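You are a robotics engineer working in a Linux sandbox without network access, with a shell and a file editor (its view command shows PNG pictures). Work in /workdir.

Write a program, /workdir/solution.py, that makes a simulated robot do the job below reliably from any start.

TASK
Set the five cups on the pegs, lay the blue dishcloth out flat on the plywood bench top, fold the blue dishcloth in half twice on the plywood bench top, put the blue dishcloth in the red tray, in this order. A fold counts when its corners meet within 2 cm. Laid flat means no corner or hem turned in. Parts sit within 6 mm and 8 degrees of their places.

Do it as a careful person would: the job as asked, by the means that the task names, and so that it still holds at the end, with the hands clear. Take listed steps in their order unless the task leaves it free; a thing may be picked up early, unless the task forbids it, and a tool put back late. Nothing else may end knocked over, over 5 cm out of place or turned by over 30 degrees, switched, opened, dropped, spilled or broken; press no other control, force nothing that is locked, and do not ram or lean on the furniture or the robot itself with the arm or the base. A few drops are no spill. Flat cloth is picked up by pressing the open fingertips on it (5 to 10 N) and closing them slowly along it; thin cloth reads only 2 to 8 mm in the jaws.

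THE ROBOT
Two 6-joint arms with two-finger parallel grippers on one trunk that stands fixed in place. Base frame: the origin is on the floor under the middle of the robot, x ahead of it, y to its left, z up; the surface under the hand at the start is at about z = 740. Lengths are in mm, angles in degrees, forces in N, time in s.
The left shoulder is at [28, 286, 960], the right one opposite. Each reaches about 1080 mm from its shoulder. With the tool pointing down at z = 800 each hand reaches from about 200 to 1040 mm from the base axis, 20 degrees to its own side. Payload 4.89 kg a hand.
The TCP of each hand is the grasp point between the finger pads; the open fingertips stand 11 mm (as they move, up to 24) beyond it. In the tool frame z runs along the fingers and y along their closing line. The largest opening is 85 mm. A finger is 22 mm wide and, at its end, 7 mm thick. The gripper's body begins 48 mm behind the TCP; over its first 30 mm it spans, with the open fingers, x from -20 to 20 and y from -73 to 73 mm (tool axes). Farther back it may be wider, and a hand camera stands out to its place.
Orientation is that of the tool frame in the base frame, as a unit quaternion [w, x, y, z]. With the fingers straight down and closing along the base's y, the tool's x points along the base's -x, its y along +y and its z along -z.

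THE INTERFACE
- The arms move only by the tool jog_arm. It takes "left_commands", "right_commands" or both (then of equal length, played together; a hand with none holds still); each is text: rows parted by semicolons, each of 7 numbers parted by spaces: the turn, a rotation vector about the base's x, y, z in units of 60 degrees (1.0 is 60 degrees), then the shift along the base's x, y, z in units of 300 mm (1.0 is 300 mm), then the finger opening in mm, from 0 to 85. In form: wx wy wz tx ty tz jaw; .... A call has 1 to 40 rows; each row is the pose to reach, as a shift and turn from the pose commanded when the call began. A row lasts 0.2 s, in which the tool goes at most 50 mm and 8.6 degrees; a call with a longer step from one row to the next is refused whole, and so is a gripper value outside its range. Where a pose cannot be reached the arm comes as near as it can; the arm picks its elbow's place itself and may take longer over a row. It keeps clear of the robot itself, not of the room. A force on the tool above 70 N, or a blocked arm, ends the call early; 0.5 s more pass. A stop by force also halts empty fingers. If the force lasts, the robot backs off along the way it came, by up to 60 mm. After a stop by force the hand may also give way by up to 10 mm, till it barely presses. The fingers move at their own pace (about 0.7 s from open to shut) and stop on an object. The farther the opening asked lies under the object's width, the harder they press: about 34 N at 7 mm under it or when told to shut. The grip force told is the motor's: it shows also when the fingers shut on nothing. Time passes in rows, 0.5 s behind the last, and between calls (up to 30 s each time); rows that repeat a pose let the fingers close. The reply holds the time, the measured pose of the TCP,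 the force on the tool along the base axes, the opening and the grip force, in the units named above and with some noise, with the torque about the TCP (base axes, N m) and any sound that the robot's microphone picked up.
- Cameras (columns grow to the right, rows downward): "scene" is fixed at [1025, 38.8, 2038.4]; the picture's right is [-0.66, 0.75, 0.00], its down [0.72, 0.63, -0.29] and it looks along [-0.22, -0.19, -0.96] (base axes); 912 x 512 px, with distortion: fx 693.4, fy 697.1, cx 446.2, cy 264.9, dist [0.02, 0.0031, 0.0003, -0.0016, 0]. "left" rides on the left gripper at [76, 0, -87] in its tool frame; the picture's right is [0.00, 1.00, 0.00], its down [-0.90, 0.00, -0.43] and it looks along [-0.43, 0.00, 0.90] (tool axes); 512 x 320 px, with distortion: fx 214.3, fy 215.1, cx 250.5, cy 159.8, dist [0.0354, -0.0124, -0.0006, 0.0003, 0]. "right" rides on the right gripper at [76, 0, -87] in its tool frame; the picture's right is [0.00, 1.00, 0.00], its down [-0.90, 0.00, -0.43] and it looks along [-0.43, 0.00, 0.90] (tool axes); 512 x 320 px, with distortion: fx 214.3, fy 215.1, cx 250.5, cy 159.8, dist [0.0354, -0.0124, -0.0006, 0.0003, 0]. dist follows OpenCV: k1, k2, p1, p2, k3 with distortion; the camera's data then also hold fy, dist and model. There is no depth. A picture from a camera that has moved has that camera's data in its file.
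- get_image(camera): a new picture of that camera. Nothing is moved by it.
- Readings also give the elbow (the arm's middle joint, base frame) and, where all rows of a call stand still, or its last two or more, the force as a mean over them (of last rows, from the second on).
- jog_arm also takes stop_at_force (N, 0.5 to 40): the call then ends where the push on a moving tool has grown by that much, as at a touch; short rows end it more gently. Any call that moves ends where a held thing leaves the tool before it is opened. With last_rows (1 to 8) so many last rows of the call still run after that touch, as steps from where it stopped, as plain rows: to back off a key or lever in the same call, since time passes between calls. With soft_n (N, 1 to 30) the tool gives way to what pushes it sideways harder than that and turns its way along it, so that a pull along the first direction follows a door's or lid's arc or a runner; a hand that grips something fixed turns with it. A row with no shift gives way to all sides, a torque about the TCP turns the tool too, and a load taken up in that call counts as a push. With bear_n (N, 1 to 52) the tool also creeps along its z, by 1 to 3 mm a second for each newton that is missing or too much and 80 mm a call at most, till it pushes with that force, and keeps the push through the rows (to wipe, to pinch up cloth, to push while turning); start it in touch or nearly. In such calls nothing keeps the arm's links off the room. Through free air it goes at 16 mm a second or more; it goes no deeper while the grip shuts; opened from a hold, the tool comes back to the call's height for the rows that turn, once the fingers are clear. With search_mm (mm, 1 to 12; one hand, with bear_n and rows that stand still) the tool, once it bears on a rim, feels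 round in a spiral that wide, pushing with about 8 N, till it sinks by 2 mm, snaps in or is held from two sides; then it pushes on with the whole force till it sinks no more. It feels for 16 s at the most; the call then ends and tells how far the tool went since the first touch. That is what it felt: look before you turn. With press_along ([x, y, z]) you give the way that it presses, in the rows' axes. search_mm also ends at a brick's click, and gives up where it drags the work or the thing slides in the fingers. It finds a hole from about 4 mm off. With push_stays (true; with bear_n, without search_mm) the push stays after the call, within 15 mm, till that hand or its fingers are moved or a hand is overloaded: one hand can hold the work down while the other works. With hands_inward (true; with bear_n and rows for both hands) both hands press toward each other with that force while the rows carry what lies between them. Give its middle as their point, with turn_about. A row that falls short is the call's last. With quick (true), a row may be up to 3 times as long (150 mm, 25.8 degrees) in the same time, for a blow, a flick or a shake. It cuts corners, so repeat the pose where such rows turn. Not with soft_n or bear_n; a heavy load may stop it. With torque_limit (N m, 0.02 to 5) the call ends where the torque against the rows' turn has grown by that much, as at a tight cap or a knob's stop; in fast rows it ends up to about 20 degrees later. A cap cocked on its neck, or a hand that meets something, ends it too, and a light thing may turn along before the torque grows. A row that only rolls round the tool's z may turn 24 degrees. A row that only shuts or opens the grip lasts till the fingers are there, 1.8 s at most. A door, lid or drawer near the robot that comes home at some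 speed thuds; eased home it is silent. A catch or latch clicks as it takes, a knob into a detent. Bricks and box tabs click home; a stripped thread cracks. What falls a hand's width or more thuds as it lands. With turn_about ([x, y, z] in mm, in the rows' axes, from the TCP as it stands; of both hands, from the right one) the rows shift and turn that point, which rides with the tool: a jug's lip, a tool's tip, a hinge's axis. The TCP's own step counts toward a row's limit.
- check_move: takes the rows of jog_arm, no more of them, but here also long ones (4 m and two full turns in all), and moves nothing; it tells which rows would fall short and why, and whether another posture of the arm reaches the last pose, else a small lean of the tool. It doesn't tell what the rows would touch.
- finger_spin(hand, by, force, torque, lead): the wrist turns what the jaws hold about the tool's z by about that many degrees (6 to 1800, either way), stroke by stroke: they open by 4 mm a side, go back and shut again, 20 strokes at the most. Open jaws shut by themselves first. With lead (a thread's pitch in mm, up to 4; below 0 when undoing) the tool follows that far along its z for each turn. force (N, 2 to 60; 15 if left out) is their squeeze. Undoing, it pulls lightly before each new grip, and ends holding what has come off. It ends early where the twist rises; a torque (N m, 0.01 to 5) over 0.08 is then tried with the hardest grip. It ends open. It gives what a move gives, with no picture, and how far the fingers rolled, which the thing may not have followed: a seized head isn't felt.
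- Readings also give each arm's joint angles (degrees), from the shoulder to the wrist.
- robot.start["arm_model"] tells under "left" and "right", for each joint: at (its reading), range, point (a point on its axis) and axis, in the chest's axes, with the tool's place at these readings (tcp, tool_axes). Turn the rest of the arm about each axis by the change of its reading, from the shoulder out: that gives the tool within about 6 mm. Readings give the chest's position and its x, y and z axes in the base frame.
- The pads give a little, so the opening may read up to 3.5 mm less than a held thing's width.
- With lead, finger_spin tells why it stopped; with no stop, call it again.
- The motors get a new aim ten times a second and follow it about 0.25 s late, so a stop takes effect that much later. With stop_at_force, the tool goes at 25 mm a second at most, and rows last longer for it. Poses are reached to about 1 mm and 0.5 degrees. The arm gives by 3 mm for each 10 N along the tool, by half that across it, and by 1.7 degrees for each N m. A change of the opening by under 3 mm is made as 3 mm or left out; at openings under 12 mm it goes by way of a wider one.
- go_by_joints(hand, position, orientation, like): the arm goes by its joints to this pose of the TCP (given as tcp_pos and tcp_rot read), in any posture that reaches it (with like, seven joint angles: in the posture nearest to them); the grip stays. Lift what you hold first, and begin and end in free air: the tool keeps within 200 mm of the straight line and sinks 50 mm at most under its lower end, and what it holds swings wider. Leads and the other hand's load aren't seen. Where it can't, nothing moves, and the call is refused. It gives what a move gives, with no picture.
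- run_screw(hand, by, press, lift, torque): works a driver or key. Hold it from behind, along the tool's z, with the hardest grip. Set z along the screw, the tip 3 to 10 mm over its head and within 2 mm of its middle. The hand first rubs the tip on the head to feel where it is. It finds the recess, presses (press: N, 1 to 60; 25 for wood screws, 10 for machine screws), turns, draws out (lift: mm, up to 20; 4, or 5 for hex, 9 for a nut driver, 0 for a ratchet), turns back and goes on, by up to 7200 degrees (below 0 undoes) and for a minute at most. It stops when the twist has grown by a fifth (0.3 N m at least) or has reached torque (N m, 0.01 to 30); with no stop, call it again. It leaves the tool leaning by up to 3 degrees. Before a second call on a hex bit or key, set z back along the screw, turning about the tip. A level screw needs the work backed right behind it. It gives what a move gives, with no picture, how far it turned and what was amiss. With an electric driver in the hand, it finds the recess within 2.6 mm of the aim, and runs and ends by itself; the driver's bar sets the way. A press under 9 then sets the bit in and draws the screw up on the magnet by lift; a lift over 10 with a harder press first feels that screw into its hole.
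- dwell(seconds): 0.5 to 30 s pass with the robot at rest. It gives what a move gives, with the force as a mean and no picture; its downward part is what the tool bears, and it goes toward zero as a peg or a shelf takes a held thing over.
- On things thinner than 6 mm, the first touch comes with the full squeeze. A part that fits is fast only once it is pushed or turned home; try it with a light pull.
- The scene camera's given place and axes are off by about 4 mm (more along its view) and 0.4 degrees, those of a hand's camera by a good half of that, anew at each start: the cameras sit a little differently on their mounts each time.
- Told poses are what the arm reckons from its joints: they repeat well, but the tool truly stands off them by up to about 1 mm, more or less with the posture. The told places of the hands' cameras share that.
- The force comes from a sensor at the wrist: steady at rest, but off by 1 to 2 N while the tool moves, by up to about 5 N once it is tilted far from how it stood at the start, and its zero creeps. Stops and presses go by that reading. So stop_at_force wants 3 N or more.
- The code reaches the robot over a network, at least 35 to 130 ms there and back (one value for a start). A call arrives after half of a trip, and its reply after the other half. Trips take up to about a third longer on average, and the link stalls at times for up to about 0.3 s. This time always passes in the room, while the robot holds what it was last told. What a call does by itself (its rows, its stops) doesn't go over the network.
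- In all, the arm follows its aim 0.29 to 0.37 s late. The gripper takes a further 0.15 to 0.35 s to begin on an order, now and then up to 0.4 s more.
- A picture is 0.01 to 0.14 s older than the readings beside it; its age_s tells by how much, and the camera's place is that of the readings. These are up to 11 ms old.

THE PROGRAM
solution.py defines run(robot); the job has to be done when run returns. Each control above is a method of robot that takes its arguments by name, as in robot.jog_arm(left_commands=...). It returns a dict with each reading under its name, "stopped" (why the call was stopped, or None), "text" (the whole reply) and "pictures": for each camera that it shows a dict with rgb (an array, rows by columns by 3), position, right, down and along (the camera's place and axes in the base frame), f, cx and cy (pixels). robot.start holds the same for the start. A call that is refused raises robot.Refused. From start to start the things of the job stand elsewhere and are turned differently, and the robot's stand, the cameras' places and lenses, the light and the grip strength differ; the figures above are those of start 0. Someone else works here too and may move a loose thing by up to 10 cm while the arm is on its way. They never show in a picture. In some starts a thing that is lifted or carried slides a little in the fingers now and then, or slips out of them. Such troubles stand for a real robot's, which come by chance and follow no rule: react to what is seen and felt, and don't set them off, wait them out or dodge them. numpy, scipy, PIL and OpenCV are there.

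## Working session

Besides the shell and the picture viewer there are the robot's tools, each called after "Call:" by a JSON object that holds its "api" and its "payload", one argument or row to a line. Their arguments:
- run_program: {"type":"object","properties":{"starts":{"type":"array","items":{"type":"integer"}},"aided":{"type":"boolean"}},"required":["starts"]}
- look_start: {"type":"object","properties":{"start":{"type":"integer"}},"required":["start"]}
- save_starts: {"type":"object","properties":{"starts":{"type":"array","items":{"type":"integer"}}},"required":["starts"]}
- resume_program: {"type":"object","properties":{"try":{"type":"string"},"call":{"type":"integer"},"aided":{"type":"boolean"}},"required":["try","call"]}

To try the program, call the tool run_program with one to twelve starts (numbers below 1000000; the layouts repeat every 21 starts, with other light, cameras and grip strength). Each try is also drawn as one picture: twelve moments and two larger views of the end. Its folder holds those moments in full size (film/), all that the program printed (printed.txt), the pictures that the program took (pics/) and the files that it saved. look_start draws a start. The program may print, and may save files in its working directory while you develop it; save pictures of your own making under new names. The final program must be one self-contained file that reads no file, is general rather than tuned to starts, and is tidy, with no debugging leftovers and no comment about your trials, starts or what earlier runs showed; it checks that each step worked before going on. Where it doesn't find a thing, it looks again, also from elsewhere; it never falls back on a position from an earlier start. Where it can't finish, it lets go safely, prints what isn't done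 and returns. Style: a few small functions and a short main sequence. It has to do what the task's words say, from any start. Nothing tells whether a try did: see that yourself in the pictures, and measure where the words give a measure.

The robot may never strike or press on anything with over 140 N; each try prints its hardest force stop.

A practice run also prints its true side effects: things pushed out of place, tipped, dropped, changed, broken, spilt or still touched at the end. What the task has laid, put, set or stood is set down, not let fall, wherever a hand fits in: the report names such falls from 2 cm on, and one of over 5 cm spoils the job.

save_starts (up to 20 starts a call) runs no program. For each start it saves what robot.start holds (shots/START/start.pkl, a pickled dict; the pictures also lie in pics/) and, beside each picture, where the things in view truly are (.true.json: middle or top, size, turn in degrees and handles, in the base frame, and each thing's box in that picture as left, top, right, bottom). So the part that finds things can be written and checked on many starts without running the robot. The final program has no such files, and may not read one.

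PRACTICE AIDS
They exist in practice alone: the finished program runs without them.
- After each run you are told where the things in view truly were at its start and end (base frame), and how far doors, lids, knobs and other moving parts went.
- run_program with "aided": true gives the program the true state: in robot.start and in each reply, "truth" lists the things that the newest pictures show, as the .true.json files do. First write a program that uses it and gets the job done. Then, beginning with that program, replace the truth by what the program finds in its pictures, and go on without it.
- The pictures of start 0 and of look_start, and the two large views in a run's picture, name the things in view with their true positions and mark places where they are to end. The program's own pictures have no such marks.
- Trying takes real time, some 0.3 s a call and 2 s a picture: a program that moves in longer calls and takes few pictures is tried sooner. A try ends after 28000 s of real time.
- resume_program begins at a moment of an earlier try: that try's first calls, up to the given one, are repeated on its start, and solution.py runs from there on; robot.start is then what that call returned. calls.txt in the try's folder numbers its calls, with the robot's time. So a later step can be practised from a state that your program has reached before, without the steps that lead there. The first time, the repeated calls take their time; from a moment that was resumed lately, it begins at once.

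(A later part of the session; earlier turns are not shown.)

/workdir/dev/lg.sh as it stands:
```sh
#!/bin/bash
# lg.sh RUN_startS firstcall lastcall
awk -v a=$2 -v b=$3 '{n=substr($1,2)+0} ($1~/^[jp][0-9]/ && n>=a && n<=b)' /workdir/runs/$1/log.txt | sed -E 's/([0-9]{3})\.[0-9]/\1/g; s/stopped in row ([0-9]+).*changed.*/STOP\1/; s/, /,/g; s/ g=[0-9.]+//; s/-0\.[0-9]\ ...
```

View /workdir/dev/z.png

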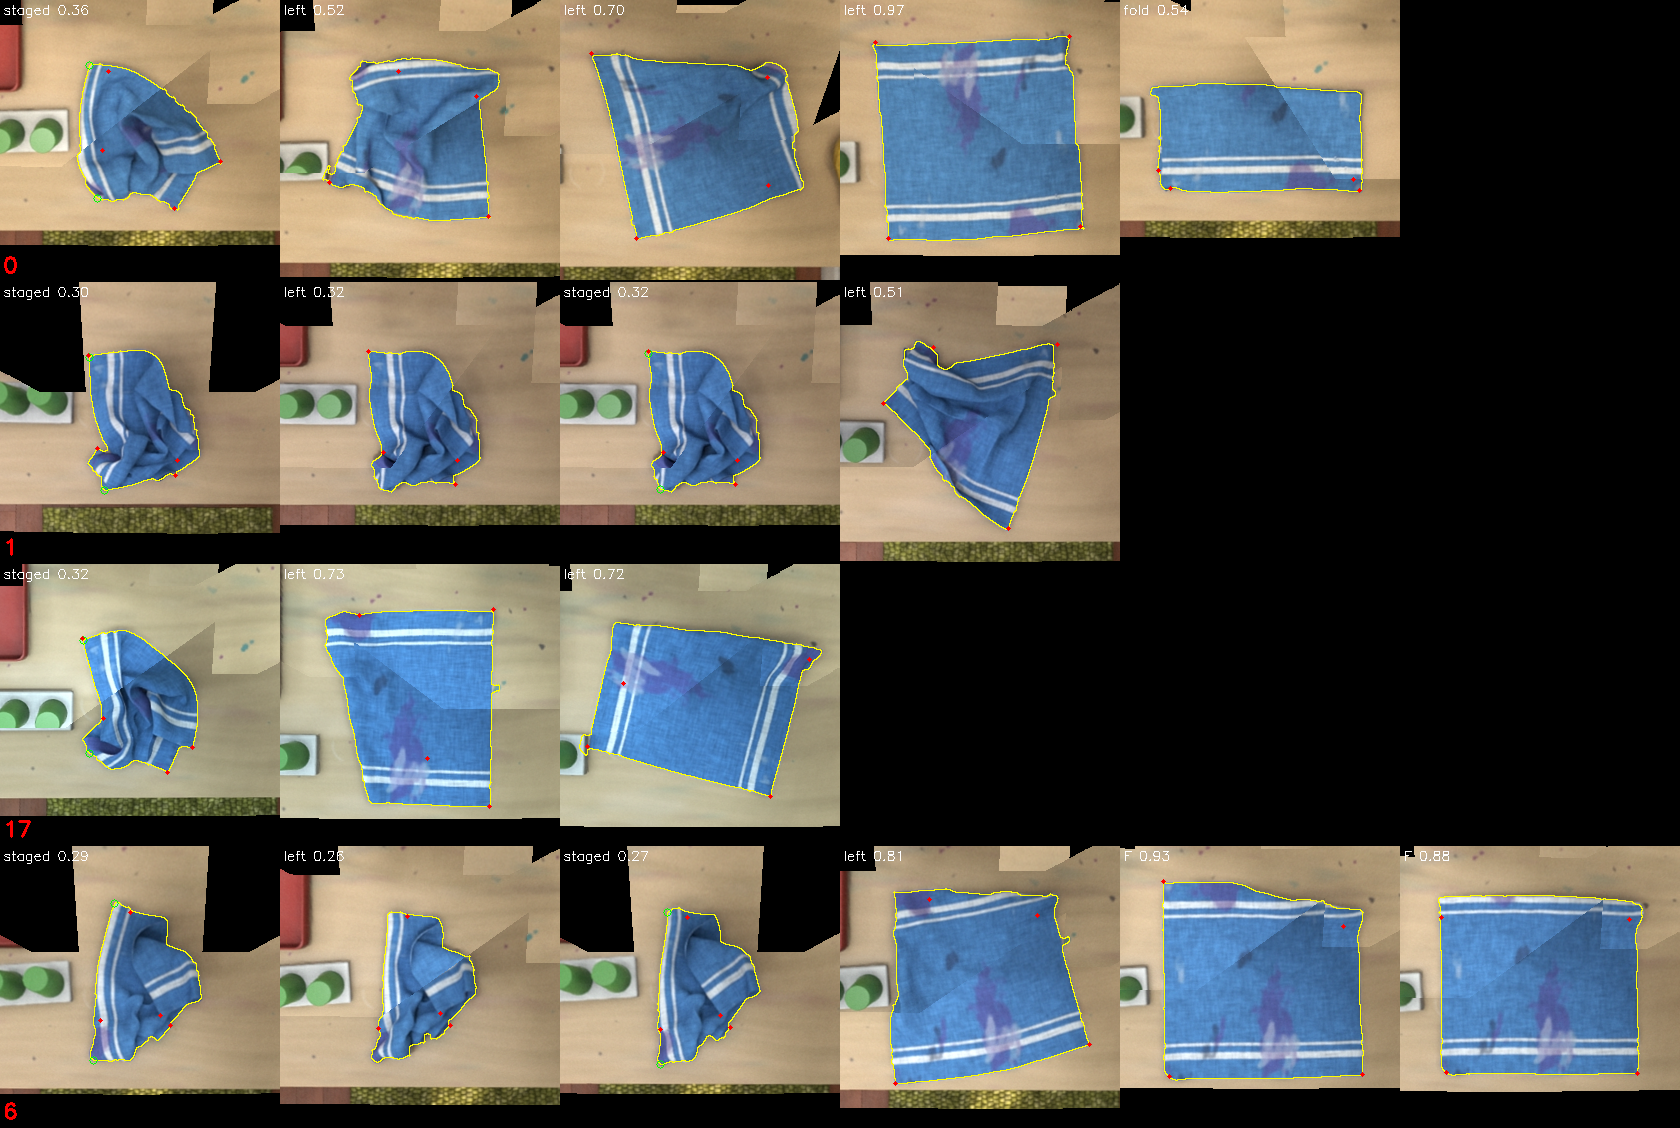

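```bash
cd /workdir && dev/lg.sh 034_start17 89 106 | grep -v "^p"; dev/lg.sh 034_start1 87 93 | grep -v "^p";  dev/lg.sh 034_start6 98 104| grep -v "^p"; dev/lg.sh 034_start1 155 160 300; dev/lg.sh 034_start0 196 216 | grep -v "^j.* r \|right"
```

```text
j89 t=168 r [480,-559,983] gap=85.3 
j90 t=174 l [652,-406,776] gap=40.5 
j91 t=175 l [652,-406,767] gap=40.8 F=[0,0,1.0] STOP5
j92 t=179 l [652,-407,768] gap=10.5 F=[0,0,7.4] 
j93 t=180 l [652,-406,774] gap=9.5 F=[0,0,-1.1] 
j94 t=184 r [794,-405,780] gap=40.5 
j95 t=185 r [794,-405,764] gap=40.5 F=[0,0,1.1] STOP7
j96 t=193 r [795,-405,765] gap=2.4 F=[-1.1,0,7.6] 
j97 t=194 r [794,-405,774] gap=2.4 
j98 t=199 l [595,-408,1060] gap=4.8 
j98 t=199 r [603,-535,1064] gap=2.4 
j99 t=205 r [603,-599,1063] gap=2.4 F=[0,1.5,0] STOP28
j100 t=209 l [506,-410,812] gap=4.8 
j100 t=209 r [512,-590,814] gap=2.4 
j101 t=214 l [723,-405,800] gap=4.8 F=[0,0,1.2] 
j101 t=214 r [735,-590,809] gap=2.4 
j102 t=216 l [724,-406,808] gap=42.2 F=[4.8,-7.1,12.8] 
j102 t=216 r [735,-590,809] gap=45.2 F=[-1.2,0,0] 
j103 t=217 l [724,-404,869] gap=44.9 F=[1.3,0,0] 
j103 t=217 r [735,-591,878] gap=45.2 
j104 t=222 l [499,229,984] gap=44.9 
j105 t=224 r [729,-540,939] gap=85.3 
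j87 t=173 l [614,-333,778] gap=39.6 
j88 t=175 l [614,-333,768] gap=40.0 F=[0,0,2.7] STOP5
j89 t=178 l [614,-333,769] gap=6.0 F=[-2.4,1.6,7.9] 
j90 t=179 l [615,-333,777] gap=5.3 
j91 t=183 r [783,-319,780] gap=40.5 
j92 t=185 r [782,-319,764] gap=40.5 F=[0,0,1.5] STOP7
j93 t=192 r [783,-319,765] gap=1.5 F=[-2.0,0,7.7] 
j98 t=192 l [632,-306,778] gap=40.0 F=[0,0,-1.0] 
j99 t=194 l [632,-307,764] gap=40.0 F=[1.4,0,0] STOP6
j100 t=201 l [632,-307,765] gap=3.2 F=[0,1.7,7.5] 
j101 t=202 l [633,-307,772] gap=2.7 F=[1.3,0,-1.3] 
j102 t=206 r [832,-340,780] gap=40.0 
j103 t=208 r [832,-341,765] gap=40.0 F=[0,0,1.4] STOP6
j104 t=215 r [832,-339,766] gap=0.0 F=[-1.4,0,6.2] 
j155 t=338 l [668,-331,778] gap=40.5 F=[0,0,1.0] 
j156 t=339 l [668,-331,765] gap=40.5 F=[0,0,2.3] STOP6
j157 t=346 l [668,-331,766] gap=2.4 F=[0,0,6.7] 
j158 t=348 l [668,-331,774] gap=2.4 
j159 t=350 r [727,-340,894] gap=40.0 F=[-4.8,-1.1,0] stopped in row 12 (right hand): the force on the tool passed its limit !!hed as far as the arm can: row 12 (row 12: the arm would meet the other arm; short by 15.0 mm and 0.0 degrees)
p201 scene [[557,-590,738],[848,-587,741],[851,-301,748],[564,-299,726]] 0.92 752
j202 t=462 l [534,-281,859] gap=59.8 F=[0,2.2,0] 
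j204 t=468 l [537,-284,747] gap=59.8 F=[0,2.5,1.0] 
j205 t=469 l [567,-313,746] gap=59.8 F=[0,3.2,0] 
j206 t=472 l [559,-305,759] gap=2.1 F=[0,2.5,2.9] 
j207 t=473 l [559,-305,759] gap=2.1 F=[0,2.5,3.0] 
j208 t=477 l [610,-310,1071] gap=2.1 
j209 t=486 l [759,-310,885] gap=2.1 
p210 scene [[759,-585,885],[639,-582,750],[650,-292,743],[763,-317,873]] 0.53 885
j211 t=490 l [627,-306,771] gap=2.1 F=[0,2.3,0] 
p212 scene [[626,-589,772],[637,-584,745],[650,-292,743],[634,-316,762]] 0.52 772
j213 t=492 l [627,-306,771] gap=19.9 F=[0,2.4,1.3] 
j214 t=494 l [597,-276,841] gap=19.9 F=[0,2.3,0] 
j215 t=498 l [499,229,984] gap=19.9 
```

```bash
cd /workdir && ls -la . src dev && wc -l src/*.py dev/*.py
```

```text
.:
total 72
drwxr-xr-x  8 agent agent  4096 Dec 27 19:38 .
drwxr-xr-x 22 root  root   4096 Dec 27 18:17 ..
drwxr-xr-x  2 agent agent  4096 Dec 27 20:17 dev
drwxr-xr-x  2 agent agent  4096 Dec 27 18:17 pics
drwxr-xr-x 45 agent agent  4096 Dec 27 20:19 runs
drwxr-xr-x 42 agent agent  4096 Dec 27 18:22 shots
-rw-r--r--  1 agent agent 38248 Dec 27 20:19 solution.py
drwxr-xr-x  2 agent agent  4096 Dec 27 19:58 src
drwxr-xr-x  3 agent agent  4096 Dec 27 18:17 start0

dev:
total 20376
drwxr-xr-x 2 agent agent    4096 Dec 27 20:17 .
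drwxr-xr-x 8 agent agent    4096 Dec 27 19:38 ..
-rw-r--r-- 1 agent agent    1211 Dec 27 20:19 common.py
-rw-r--r-- 1 agent agent     800 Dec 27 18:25 e1.py
-rw-r--r-- 1 agent agent    1223 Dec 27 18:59 e10.py
-rw-r--r-- 1 agent agent     778 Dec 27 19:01 e11.py
-rw-r--r-- 1 agent agent     696 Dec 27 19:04 e12.py
-rw-r--r-- 1 agent agent     467 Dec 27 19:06 e13.py
-rw-r--r-- 1 agent agent     398 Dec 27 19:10 e14.py
-rw-r--r-- 1 agent agent     994 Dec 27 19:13 e15.py
-rw-r--r-- 1 agent agent     932 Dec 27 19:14 e16.py
-rw-r--r-- 1 agent agent     702 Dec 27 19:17 e17.py
-rw-r--r-- 1 agent agent    1418 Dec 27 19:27 e18.py
-rw-r--r-- 1 agent agent     750 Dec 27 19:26 e19.py
-rw-r--r-- 1 agent agent     530 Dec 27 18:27 e2.py
-rw-r--r-- 1 agent agent     490 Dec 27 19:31 e20.py
-rw-r--r-- 1 agent agent    1239 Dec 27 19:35 e21.py
-rw-r--r-- 1 agent agent    1076 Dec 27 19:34 e22.py
-rw-r--r-- 1 agent agent     812 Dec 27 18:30 e3.py
-rw-r--r-- 1 agent agent     628 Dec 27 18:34 e4.py
-rw-r--r-- 1 agent agent     454 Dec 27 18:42 e5.py
-rw-r--r-- 1 agent agent     202 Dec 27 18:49 e6.py
-rw-r--r-- 1 agent agent     367 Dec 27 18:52 e7.py
-rw-r--r-- 1 agent agent     798 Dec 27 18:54 e8.py
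-rw-r--r-- 1 agent agent     519 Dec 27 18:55 e9.py
-rw-r--r-- 1 agent agent    1104 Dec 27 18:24 geo.py
-rw-r--r-- 1 agent agent    1536 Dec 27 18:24 kin.py
-rwxr-xr-x 1 agent agent     341 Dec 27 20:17 lg.sh
-rw-r--r-- 1 agent agent   11351 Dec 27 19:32 lib0.py
-rw-r--r-- 1 agent agent 4226082 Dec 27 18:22 m0.png
-rw-r--r-- 1 agent agent 4046220 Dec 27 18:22 m1.png
-rw-r--r-- 1 agent agent     308 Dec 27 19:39 m1.py
-rw-r--r-- 1 agent agent 4173112 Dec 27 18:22 m2.png
-rw-r--r-- 1 agent agent    1611 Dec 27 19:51 m2.py
-rw-r--r-- 1 agent agent 4309059 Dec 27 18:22 m3.png
-rw-r--r-- 1 agent agent     855 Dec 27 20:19 m3.py
-rwxr-xr-x 1 agent agent     147 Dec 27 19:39 mk.sh
-rw-r--r-- 1 agent agent    1097 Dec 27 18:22 mont.py
-rw-r--r-- 1 agent agent    1559 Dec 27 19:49 off.py
-rwxr-xr-x 1 agent agent     215 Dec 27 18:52 r.sh
-rwxr-xr-x 1 agent agent     309 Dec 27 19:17 r2.sh
-rw-r--r-- 1 agent agent    1081 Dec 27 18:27 show.py
-rw-r--r-- 1 agent agent     709 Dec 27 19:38 t1.py
-rw-r--r-- 1 agent agent     986 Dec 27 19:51 v.py
-rw-r--r-- 1 agent agent    1927 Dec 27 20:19 wrap.py
-rw-r--r-- 1 agent agent 1878156 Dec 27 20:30 z.png
-rw-r--r-- 1 agent agent     815 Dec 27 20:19 z.py
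-rw-r--r-- 1 agent agent  924322 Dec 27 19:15 z1.png
-rw-r--r-- 1 agent agent     534 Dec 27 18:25 z2.py
-rw-r--r-- 1 agent agent  560050 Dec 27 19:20 z_0.png
-rw-r--r-- 1 agent agent  551980 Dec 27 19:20 z_1.png

src:
total 60
drwxr-xr-x 2 agent agent  4096 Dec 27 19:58 .
drwxr-xr-x 8 agent agent  4096 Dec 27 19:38 ..
-rw-r--r-- 1 agent agent 11515 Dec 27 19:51 a_core.py
-rw-r--r-- 1 agent agent  4225 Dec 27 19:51 b_find.py
-rw-r--r-- 1 agent agent  4573 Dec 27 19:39 c_cups.py
-rw-r--r-- 1 agent agent  4627 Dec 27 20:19 d_see.py
-rw-r--r-- 1 agent agent  3782 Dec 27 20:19 e_handle.py
-rw-r--r-- 1 agent agent  4727 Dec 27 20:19 f_spread.py
-rw-r--r-- 1 agent agent   806 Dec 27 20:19 g_fold.py
  270 src/a_core.py
   88 src/b_find.py
  111 src/c_cups.py
   93 src/d_see.py
   82 src/e_handle.py
  105 src/f_spread.py
   16 src/g_fold.py
   16 dev/common.py
   13 dev/e1.py
   19 dev/e10.py
   12 dev/e11.py
   14 dev/e12.py
   10 dev/e13.py
    8 dev/e14.py
   18 dev/e15.py
   17 dev/e16.py
   13 dev/e17.py
   21 dev/e18.py
   12 dev/e19.py
    7 dev/e2.py
    8 dev/e20.py
   18 dev/e21.py
   20 dev/e22.py
   17 dev/e3.py
   15 dev/e4.py
   12 dev/e5.py
    5 dev/e6.py
    8 dev/e7.py
   13 dev/e8.py
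   10 dev/e9.py
   17 dev/geo.py
   34 dev/kin.py
  211 dev/lib0.py
    6 dev/m1.py
   24 dev/m2.py
   15 dev/m3.py
   19 dev/mont.py
   25 dev/off.py
   20 dev/show.py
    9 dev/t1.py
   14 dev/v.py
   34 dev/wrap.py
   13 dev/z.py
    9 dev/z2.py
 1521 total
```

```bash
cd /workdir && cat src/a_core.py
```

```text
"""Sets the cups on their pegs, then spreads the dishcloth, folds it twice and puts it in the tray.

Places are in the base frame, in mm and degrees. A hand's pose is a vector of seven numbers: the
place of its fingertips (3), its yaw, its lean (2: where the fingers point, in degrees) and its opening.
"""
import cv2
import numpy as np
from scipy import ndimage, optimize
from scipy.spatial.transform import Rotation

BENCH = 740.0
TIP = 24.0                      # shut fingertips beyond the TCP
ARM_AXIS = {"left": np.array([60.0, 420.0]), "right": np.array([60.0, -420.0])}
REST = {"left": (500, 230, 960), "right": (480, -560, 960)}


class Stuck(Exception):
    """A step could not be done."""


# ---------------------------------------------------------------- geometry

def norm(v):
    return float(np.linalg.norm(v))


def unit(v):
    return np.asarray(v, float) / max(norm(v), 1e-9)


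def heading(degrees):
    return np.array([np.cos(np.radians(degrees)), np.sin(np.radians(degrees))])


def bearing(v):
    return float(np.degrees(np.arctan2(v[1], v[0])))


def left_of(v):
    return np.array([-v[1], v[0]])


def wrap(degrees, period=360, near=0):
    return near + (degrees - near + period / 2) % period - period / 2


def yaw_closing(direction, near=0):
    """The yaw nearest to `near` at which the fingers close along this direction."""
    return wrap(bearing(direction) - 90, 180, near)


def turned(points, degrees):
    u = heading(degrees)
    return np.asarray(points, float) @ np.array([u, left_of(u)])


def pose(xy, height, yaw=0, lean=(0, 0), jaw=0):
    return np.array([xy[0], xy[1], BENCH + height, yaw, lean[0], lean[1], jaw], float)


def changed(p, shift=(0, 0), rise=0, jaw=None):
    return np.r_[p[:2] + shift, p[2] + rise, p[3:6], p[6] if jaw is None else jaw]


def leaning(lean):
    return Rotation.from_rotvec([lean[1], -lean[0], 0], degrees=True).as_matrix()


def axes(p):
    return leaning(p[4:6]) @ Rotation.from_euler("z", p[3], degrees=True).as_matrix() @ np.diag([-1.0, 1, -1])


def in_reach(hand, p):
    z = axes(p)[:, 2]
    wrist = p[:3] - (242 + TIP) * z - np.r_[ARM_AXIS[hand], 960]
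    aside = np.degrees(np.arcsin(min(1, 134 / norm(wrist[:2]))))
    ahead = heading(bearing(wrist) + (aside if hand == "left" else -aside))
    wrist -= 100 * unit(np.cross(z, np.r_[left_of(ahead), 0]))
    return np.hypot(wrist[:2] @ ahead, wrist[2]) < 803


def reaching(hand, p, toward=None):
    """The pose, leant outward just as far as the arm needs to get there."""
    outward = unit(p[:2] - ARM_AXIS[hand]) if toward is None else toward
    p = p.copy()
    while not in_reach(hand, p) and p[4:6] @ outward < 60:
        p[4:6] += outward
    return p


# ---------------------------------------------------------------- the robot

class Rig:
    """The robot, moved by poses."""

    def __init__(self, robot):
        self.robot, self.reading = robot, robot.start
        self.jaw = {hand: min(85.0, self.gap(hand)) for hand in ARM_AXIS}

    def gap(self, hand):
        return self.reading[hand + "_finger_gap"]

    def tool(self, hand):
        w, x, y, z = self.reading[hand + "_tcp_rot"]
        return np.array(self.reading[hand + "_tcp_pos"]), Rotation.from_quat([x, y, z, w]).as_matrix()

    def pose(self, hand):
        tcp, frame = self.tool(hand)
        lean = unit(frame[:2, 2]) * np.degrees(np.arccos(np.clip(-frame[2, 2], -1, 1)))
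        yaw = bearing(leaning(lean).T @ frame[:, 1]) - 90
        return np.r_[tcp + TIP * frame[:, 2], wrap(yaw), lean, self.jaw[hand]]

    def text(self, hand, rows):
        tcp, frame = self.tool(hand)
        lines = []
        for p in rows:
            turn = Rotation.from_matrix(axes(p) @ frame.T).as_rotvec(degrees=True)
            shift = p[:3] - TIP * axes(p)[:, 2] - tcp
            lines.append(" ".join(f"{v:.5f}" for v in (*turn / 60, *shift / 300, np.clip(p[6], 0, 85))))
        return ";".join(lines)

    def play(self, rows, **options):
        """Plays one pose a row for each hand named; tells whether all were played."""
        for first in range(0, len(next(iter(rows.values()))), 40):
            part = {hand: poses[first:first + 40] for hand, poses in rows.items()}
            self.reading = self.robot.jog_arm(
                **{hand + "_commands": self.text(hand, poses) for hand, poses in part.items()}, **options)
            self.jaw.update({hand: poses[-1][6] for hand, poses in part.items()})
            if self.reading["stopped"]:
                return False
        return True

    def move(self, ways, step=40, **options):
        """Takes the hands together through their lists of poses, `step` mm a row."""
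        now = {hand: self.pose(hand) for hand in ways}
        rows = {hand: [] for hand in ways}
        for stage in zip(*ways.values()):
            goal = {hand: reaching(hand, p) for hand, p in zip(ways, stage)}
            count = max(max(norm(d[:3]) / step, (abs(d[3]) + norm(d[4:6])) / 7.5, 1)
                        for d in (goal[hand] - now[hand] for hand in ways))
            for hand in ways:
                now[hand][6] = goal[hand][6]
                rows[hand] += list(np.linspace(now[hand], goal[hand], int(np.ceil(count)) + 1)[1:])
            now = goal
        return self.play(rows, **options)

    def go(self, hand, *poses, **options):
        return self.move({hand: poses}, **options)

    def travel(self, hand, goal, *then, over=120):
        """Goes to the goal from above, at least `over` mm over the bench on the way."""
        now = self.pose(hand)
        way = [changed(p, rise=BENCH + over - p[2]) for p in (now, goal) if p[2] < BENCH + over - 3]
        if not self.go(hand, *way, goal, *then) and "left the tool" not in self.reading["stopped"]:
            raise Stuck(f"the {hand} hand was stopped on its way")

    def touch(self, hand, depth, force=3):
        """Lowers the hand by `depth` at most; tells whether it met something."""
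        return not self.go(hand, changed(self.pose(hand), rise=-depth), step=4, stop_at_force=force)

    def grip(self, jaw, *hands):
        self.play({hand: [changed(self.pose(hand), jaw=jaw)] * 2 for hand in hands})

    def rest(self, *hands):
        for hand in hands:
            if norm(self.pose(hand)[:3] - REST[hand]) > 20:
                self.travel(hand, pose(REST[hand], REST[hand][2] - BENCH, jaw=self.jaw[hand]))

    def picture(self, camera):
        shot = self.robot.get_image(camera=camera)["pictures"][camera]
        return Picture(shot, None if camera == "scene" else self.gap(camera))

    def look(self, hand, xy, height, yaw=0, jaw=85):
        """A picture of this place from `height` mm over it, or aslant where the arm is too short for that."""
        p = pose(xy, 0, yaw, -12 * heading(yaw), jaw)
        stand_off = axes(p).T @ [0, 0, height] - [76, 0, -87 - TIP]
        for _ in range(50):
            p[:3] = np.r_[xy, BENCH] + axes(p) @ stand_off
            if in_reach(hand, p):
                break
            p[4:6] += unit(xy - ARM_AXIS[hand])
        self.travel(hand, p, p, over=min(120, p[2] - BENCH))
        return self.picture(hand)


# ---------------------------------------------------------------- pictures

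class Picture:
    """A camera's picture, with what the fingers hide marked as unseen."""

    def __init__(self, shot, gap=None):
        self.shot, self.rgb = shot, np.ascontiguousarray(shot["rgb"])
        self.eye = np.array(shot["position"], float)
        self.frame = np.array([shot["right"], shot["down"], shot["along"]], float)
        self.seen = np.ones(self.rgb.shape[:2], np.uint8)
        if gap is not None:
            row, column = np.indices(self.seen.shape)
            aside = np.abs(column - shot["cx"]) - gap * 0.85
            self.seen[(aside > -8) & (row > 172 + 0.55 * np.maximum(aside - 40, 0)) | (row > 290)] = 0
        self.seen[:2] = self.seen[:, :2] = self.seen[:, -2:] = 0

    def project(self, points):
        d = (np.asarray(points, float) - self.eye) @ self.frame.T
        depth = np.maximum(d[..., 2], 0.3 * np.hypot(d[..., 0], d[..., 1]))
        x, y = d[..., 0] / depth, d[..., 1] / depth
        k1, k2, p1, p2, k3 = self.shot["dist"]
        r = np.minimum(x * x + y * y, 2.5)
        gain = 1 + r * (k1 + r * (k2 + r * k3))
        return np.stack([self.shot["cx"] + self.shot["f"] * (x * gain + 2 * p1 * x * y + p2 * (r + 2 * x * x)),
                         self.shot["cy"] + self.shot["fy"] * (y * gain + p1 * (r + 2 * y * y) + 2 * p2 * x * y)], -1)

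    def plan(self, low, high, height=1, cell=1.0):
        return Plan([self], low, high, height, cell)

    def around(self, xy, radius, height=1, cell=1.0):
        return self.plan(np.subtract(xy, radius), np.add(xy, radius), height, cell)


class Plan:
    """Pictures redrawn as one top view of a level plane: rows run along x, columns along y."""

    def __init__(self, pictures, low, high, height=1, cell=1.0):
        self.low, self.cell = np.array(low, float), cell
        self.xy = np.stack(np.meshgrid(*[np.arange(a, b, cell) for a, b in zip(low, high)], indexing="ij"), -1)
        points = np.dstack([self.xy, np.full(self.xy.shape[:2], BENCH + height)])
        self.rgb, nearest = np.zeros(points.shape, np.uint8), np.full(points.shape[:2], np.inf)
        for picture in pictures:
            pixels = picture.project(points).astype(np.float32)
            away = np.linalg.norm(points - picture.eye, axis=-1)
            better = (cv2.remap(picture.seen, pixels, None, cv2.INTER_NEAREST) > 0) & (away < nearest)
            self.rgb[better], nearest[better] = cv2.remap(picture.rgb, pixels, None, cv2.INTER_CUBIC)[better], away[better]
        self.seen = np.isfinite(nearest)
        self.r, self.g, self.b = np.moveaxis(np.log(cv2.GaussianBlur(self.rgb.astype(np.float32), (0, 0), 0.8) + 6), 2, 0)
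        self.wood = self.seen & (self.r - self.b > 0.2) & (self.r - self.b < 0.8) & (abs(self.r - self.g - 0.2) < 0.17)

    def at(self, layer, points):
        index = np.moveaxis((np.asarray(points) - self.low) / self.cell, -1, 0)
        return ndimage.map_coordinates(np.asarray(layer, np.float32), index, order=1)

    def blobs(self, mask, least):
        """The connected parts of at least `least` square mm, the largest first."""
        labels, count = ndimage.label(mask)
        sizes = np.bincount(labels.ravel(), minlength=count + 1)[1:] * self.cell ** 2
        return [labels == k + 1 for k in np.argsort(-sizes) if sizes[k] >= least]

    def opened(self, mask, size):
        return cv2.morphologyEx(mask.astype(np.uint8), cv2.MORPH_OPEN, self.disc(size)) > 0

    def grown(self, mask, size):
        return cv2.dilate(mask.astype(np.uint8), self.disc(2 * size)) > 0

    def closed(self, mask, size):
        return cv2.morphologyEx(mask.astype(np.uint8), cv2.MORPH_CLOSE, self.disc(size)) > 0

    def disc(self, size):
        return cv2.getStructuringElement(cv2.MORPH_ELLIPSE, (int(size / self.cell) | 1,) * 2)

    def green(self):
        return self.seen & (self.g - self.r > 0.08) & (self.g - self.b > 0.16)

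    def red(self):
        return self.seen & (self.r - self.g > 0.5) & (self.r - self.b > 0.5)

    def paleness(self):
        """0 on the wood, 1 on what is white."""
        tint = self.r - self.b
        wood = np.median(tint[self.wood]) if self.wood.any() else 0.45
        bright = self.g > (np.median(self.g[self.wood]) if self.wood.any() else 5) - 0.6
        return np.clip((wood - tint - 0.08) / 0.2, 0, 1) * (tint > -0.25) * bright * self.seen
```

```bash
cd /workdir && cat src/b_find.py src/c_cups.py src/d_see.py
```

```text
# ---------------------------------------------------------------- the rigid things

WORK_AREA = ((560, -780), (1190, 340))
CUP = ((21, 0), (16, 40))       # radius and height of its mouth and of its base
RACK = (275, 60, 12)            # the drainer's board
PEG_PITCH = 55


def box_outline(size, out=0):
    """Points spaced along a rectangle's outline, `out` mm outside it."""
    a, b = size[0] / 2, size[1] / 2
    along, across = np.arange(8 - a, a - 7, 4), np.arange(8 - b, b - 7, 2)
    return np.vstack([np.c_[along, np.full_like(along, s * (b + out))] for s in (1, -1)]
                     + [np.c_[np.full_like(across, s * (a + out)), across] for s in (1, -1)])


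def placed(points, place):
    """Points given in a thing's own axes, with the thing at x, y and turn."""
    return turned(points, place[2]) + place[:2]


def fit_box(plan, layer, size, turns):
    """Where a rectangle of about this size best covers the layer: x, y and turn, and how well."""
    coarse = cv2.resize(layer.astype(np.float32), None, fx=plan.cell / 4, fy=plan.cell / 4, interpolation=cv2.INTER_AREA)
    reach = np.arange(-44, 45) * 4.0
    grid = np.stack(np.meshgrid(reach, reach, indexing="ij"), -1)
    best = (-np.inf, None)
    for turn in turns:
        beyond = np.maximum(abs(grid @ heading(turn)) - size[0] / 2, abs(grid @ heading(turn + 90)) - size[1] / 2)
        kernel = ((beyond < 0) * 1.0 - ((beyond > 2) & (beyond < 18))).astype(np.float32)
        score = cv2.filter2D(coarse, -1, kernel, borderType=cv2.BORDER_CONSTANT)
        index = np.unravel_index(score.argmax(), score.shape)
        if score[index] > best[0]:
            best = score[index], np.r_[plan.low + 4 * np.array(index) + 2, turn, 1]
    inside, outside = (np.vstack([box_outline(size, s * d) for d in (1, 3, 5, 7)]) for s in (-1, 1))

    def misfit(place):
        scale = np.clip(place[3], 0.95, 1.05)
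        return plan.at(layer, placed(outside * scale, place)).mean() - plan.at(layer, placed(inside * scale, place)).mean()

    found = optimize.minimize(misfit, best[1], method="Nelder-Mead",
                              options={"initial_simplex": best[1] + np.vstack([np.zeros(4), np.diag([4, 4, 2, 0.02])])})
    return found.x[:3], -found.fun


def find_rack(picture, near=None):
    plan = picture.plan(*WORK_AREA, RACK[2] - 2, 2) if near is None else picture.around(near[:2], 260, RACK[2] - 2)
    turns = range(0, 180, 4) if near is None else near[2] + np.arange(-32, 33, 4)
    known = plan.seen & ~plan.grown(plan.green(), 2)
    place, fit = fit_box(plan, (plan.paleness() - 0.5) * known, RACK, turns)
    return place if fit > 0.3 else None


def find_tray(picture):
    """The tray's x, y and turn."""
    plan = picture.plan(*WORK_AREA, 20, 2)
    for blob in plan.blobs(plan.opened(plan.red() & (plan.xy[..., 0] > 600), 10), 30000):
        centre, size, turn = cv2.minAreaRect(plan.xy[blob].astype(np.float32))
        if 185 < min(size) and max(size) < 250:
            return np.r_[centre, wrap(turn, 90)]
    return None


def cup_outline(picture, xy, foot):
    """The outline that a cup standing mouth down at this place has in a plan at its half height."""
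    turn = np.linspace(0, 2 * np.pi, 24, endpoint=False)
    rims = np.vstack([np.c_[xy[0] + r * np.cos(turn), xy[1] + r * np.sin(turn), np.full(24, BENCH + foot + z)]
                      for r, z in CUP])
    rays = rims - picture.eye
    flat = picture.eye[:2] + rays[:, :2] * ((BENCH + foot + 20 - picture.eye[2]) / rays[:, 2:])
    return cv2.moments(cv2.convexHull(flat.astype(np.float32)))


def find_cups(picture, low=WORK_AREA[0], high=WORK_AREA[1], foot=0):
    """The places of the cups that are seen whole and alone."""
    plan = picture.plan(low, high, foot + 20)
    cups = []
    for blob in plan.blobs(plan.opened(plan.green(), 9), 700):
        xy = middle = plan.xy[blob].mean(0)
        for _ in range(3):
            outline = cup_outline(picture, xy, foot)
            xy = xy + middle - np.array([outline["m10"], outline["m01"]]) / outline["m00"]
        rim = plan.grown(blob, 8) & ~blob
        if 0.7 < blob.sum() / outline["m00"] < 1.35 and plan.seen[rim].mean() > 0.85 and xy[0] > 585:
            cups.append(xy)
    return cups


# ---------------------------------------------------------------- the cups

def overviews(rig):
    """Pictures of the bench: from the fixed camera first, then from a hand at several places."""
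    yield rig.picture("scene")
    for hand, xy, height in (("right", (720, -220), 380), ("right", (720, -480), 330), ("right", (700, 30), 330)):
        yield rig.look(hand, xy, height)


def search(rig, finder, name):
    for picture in overviews(rig):
        found = finder(picture)
        if found is not None:
            return found
    raise Stuck(f"the {name} was not found")


def pegs_of(rack):
    return sorted(placed([(k * PEG_PITCH, 0) for k in range(-2, 3)], rack), key=lambda xy: -xy[1])


def inspect_rack(rig, hand, rack, jaw=85):
    """The drainer's place, seen from close by, and its free pegs from left to right."""
    for _ in range(3):
        picture = rig.look(hand, rack[:2], 200, wrap(rack[2] - 90, 180), jaw)
        found = find_rack(picture, rack)
        if found is not None and norm(found[:2] - rack[:2]) < 30:
            tops = picture.around(found[:2], 160, RACK[2] + CUP[1][1])
            ring = np.array([8 * heading(a) for a in range(0, 360, 45)])
            return found, [peg for peg in pegs_of(found) if tops.at(tops.green(), peg + ring).mean() < 0.6]
        rack = found if found is not None else search(rig, find_rack, "drainer")
    raise Stuck("the drainer could not be seen from close by")


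def loose(cups, rack):
    return [xy for xy in cups if min(norm(xy - peg) for peg in pegs_of(rack)) > 32]


def freest_yaw(picture, xy, near):
    """The yaw at which the open fingers keep farthest from the cup's neighbours."""
    plan = picture.around(xy, 90)
    others = plan.opened(plan.seen & ~plan.wood & (plan.xy[..., 0] > 590), 5)
    others &= np.linalg.norm(plan.xy - xy, axis=-1) > 29
    room = np.minimum(ndimage.distance_transform_edt(~others), 18) if others.any() else np.ones(others.shape)
    fingers = [(a, s * b) for a in (-11, 0, 11) for b in (31, 38, 46) for s in (1, -1)]
    return max(range(-90, 91, 10),
               key=lambda yaw: plan.at(room, placed(fingers, np.r_[xy, yaw])).min() - abs(wrap(yaw - near, 180)) / 90)


def take_cup(rig, hand, xy, rack):
    """Grips the cup that stands near this place and lifts it; tells whether it is held."""
    for _ in range(3):
        picture = rig.look(hand, xy, 200)
        cups = loose(find_cups(picture, xy - 170, xy + 170), rack)
        if not cups:
            return False
        aim, xy = xy, min(cups, key=lambda cup: norm(cup - xy))
        if norm(xy - aim) < 25:
            break
    grasp = pose(xy, 14, freest_yaw(picture, xy, 0), jaw=58)
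    rig.travel(hand, changed(grasp, rise=42), over=88)
    if rig.go(hand, grasp, step=5, stop_at_force=5):
        rig.grip(28, hand)
        if 30 < rig.gap(hand) < 41:
            rig.go(hand, changed(rig.pose(hand), rise=86 if xy[1] > 0 else 60), step=25)
            return rig.gap(hand) > 30
        rig.grip(58, hand)
    rig.go(hand, changed(grasp, rise=80))
    return False


def seat_cup(rig, hand, rack):
    """Lowers the held cup over the leftmost free peg; gives the drainer's place."""
    for _ in range(3):
        rack, free = inspect_rack(rig, hand, rack, jaw=28)
        if rig.gap(hand) < 30 or not free:
            break
        above = pose(free[0], 74, wrap(rack[2], 180, 75 if hand == "right" else -75), jaw=28)
        rig.go(hand, above, above)
        rig.touch(hand, 54, force=4)
        if rig.pose(hand)[2] - BENCH < 42:
            rig.grip(50, hand)
            rig.go(hand, changed(rig.pose(hand), rise=60))
            return rack
        rig.go(hand, above)
    if rig.gap(hand) > 30:
        raise Stuck("a cup would not go on its peg")
    return rack


def set_cups(rig):
    rack = search(rig, find_rack, "drainer")
    for _ in range(4):
        for picture in overviews(rig):
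            rack = found if (found := find_rack(picture, rack)) is not None else rack
            cups = sorted(loose(find_cups(picture), rack), key=lambda xy: -xy[1])
            if cups:
                break
        for xy in cups:
            hand = "right" if in_reach("right", pose(xy + 15, 100)) else "left"
            rig.rest("left" if hand == "right" else "right")
            if take_cup(rig, hand, xy, rack):
                rack = seat_cup(rig, hand, rack)
        rig.rest("left")
        rack, free = inspect_rack(rig, "right", rack)
        if not free:
            return rack
        rig.rest("right")
    raise Stuck(f"{len(free)} of the pegs have no cup")



# ---------------------------------------------------------------- seeing the cloth

SIDE = 292                      # the dishcloth's length and width
TO_ROBOT, TO_LEFT = np.array([-1.0, 0]), np.array([0, 1.0])


class Cloth:
    """The dishcloth as a plan shows it."""

    def __init__(self, plan):
        self.plan = plan
        coloured = plan.opened(plan.seen & (plan.b - plan.r > 0.12) & (plan.b - plan.g > 0.06) & (plan.b > 3.3), 2)
        pale = plan.opened((plan.paleness() > 0.5) & ~plan.green() & ~coloured, 5)
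        parts = plan.blobs(plan.opened(plan.closed(coloured | pale & plan.grown(coloured, 13), 7), 5), 1500)
        deep_blue = (plan.b - plan.r > 0.6) & (plan.g - plan.r > 0.3)
        self.mask = max(parts, key=lambda part: (part & deep_blue).sum(), default=np.zeros_like(pale))
        self.found = (self.mask & deep_blue).sum() * plan.cell ** 2 > 800
        if self.found:
            self.mask = ndimage.binary_fill_holes(self.mask)
            self.white = self.mask & plan.opened((plan.g > np.median(plan.g[self.mask]) + 0.2) & (plan.b - plan.r < 0.45), 4)
            self.white &= plan.grown(pale, 4) | ~plan.grown(~self.mask, 4)
            self.points, self.outline = plan.xy[self.mask], plan.xy[self.mask & ~ndimage.binary_erosion(self.mask)]
            self.middle, self.area = self.points.mean(0), len(self.points) * plan.cell ** 2
            self.cut = plan.xy[self.mask & plan.grown(~plan.seen, 6)]
            self.turn = wrap(cv2.minAreaRect(self.outline.astype(np.float32))[2], 90)

    def farthest(self, direction):
        return self.outline[np.argmax(self.outline @ direction)]

    def ends(self, side):
        """The outline's two tips on this side: the left and the right one, as seen from there."""
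        return [self.farthest(side + sign * left_of(side)) for sign in (-1, 1)]

    def corners(self):
        """Where the outline's four edges would meet: near left, near right, far right, far left."""
        tips = np.array([self.farthest(heading(self.turn + angle)) for angle in (135, 225, 315, 45)])
        return np.array([crossing(self.edge(tip, tips[k - 1]), self.edge(tip, tips[k - 3])) for k, tip in enumerate(tips)])

    def edge(self, tip, toward):
        """The straight line along the outline from one tip toward the next: a point and a direction."""
        along, aside = turned(self.outline - tip, -bearing(toward - tip)).T
        stretch = self.outline[(along > 28) & (along < min(130, 0.8 * norm(toward - tip))) & (abs(aside) < 30)]
        if len(stretch) < 10:
            return tip, unit(toward - tip)
        line = cv2.fitLine(stretch.astype(np.float32), cv2.DIST_L1, 0, 0.01, 0.01).ravel()
        return line[2:], line[:2]

    def shortfalls(self):
        """How far the outline stays from each of its corners."""
        return np.array([np.linalg.norm(self.outline - corner, axis=1).min() for corner in self.corners()])

    def striped_side(self):
        """The side on which the longest white stripe lies."""
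        stripes = self.plan.blobs(self.plan.closed(self.white, 10), 150)
        if not stripes:
            return TO_LEFT
        points = max((self.plan.xy[stripe] for stripe in stripes), key=lambda points: len(points) * points.std(0).sum())
        across = np.linalg.eigh(np.cov(points.T))[1][:, 0]
        return across * np.sign((points.mean(0) - self.middle) @ across)


def crossing(first, second):
    steps = np.linalg.lstsq(np.c_[first[1], -second[1]], second[0] - first[0], rcond=0.05)[0]
    return first[0] + steps[0] * first[1]


def sides_of(corners):
    return np.linalg.norm(corners - np.roll(corners, -1, 0), axis=1)


def cloth_place(picture):
    cloth = Cloth(picture.plan((480, -860), (1190, 340), 5, 3))
    return cloth.middle if cloth.found else None


def survey(rig, xy=None, height=300):
    """The whole cloth, seen by the right hand from as many places as that takes."""
    for _ in range(3):
        xy = search(rig, cloth_place, "dishcloth") if xy is None else xy
        pictures, aim = [], xy + 40 * TO_ROBOT
        for _ in range(4):
            pictures.append(rig.look("right", aim, height))
            cloth = Cloth(Plan(pictures, xy - 330, xy + 330, 3, 1.5))
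            if not cloth.found:
                break
            if not len(cloth.cut):
                return cloth
            aim = max(cloth.cut, key=lambda point: min(norm(point - picture.eye[:2]) for picture in pictures))
            aim = (aim + 2 * np.median(cloth.cut[np.linalg.norm(cloth.cut - aim, axis=1) < 200], axis=0)) / 3
        xy = None
    raise Stuck("the dishcloth could not be seen whole")
```

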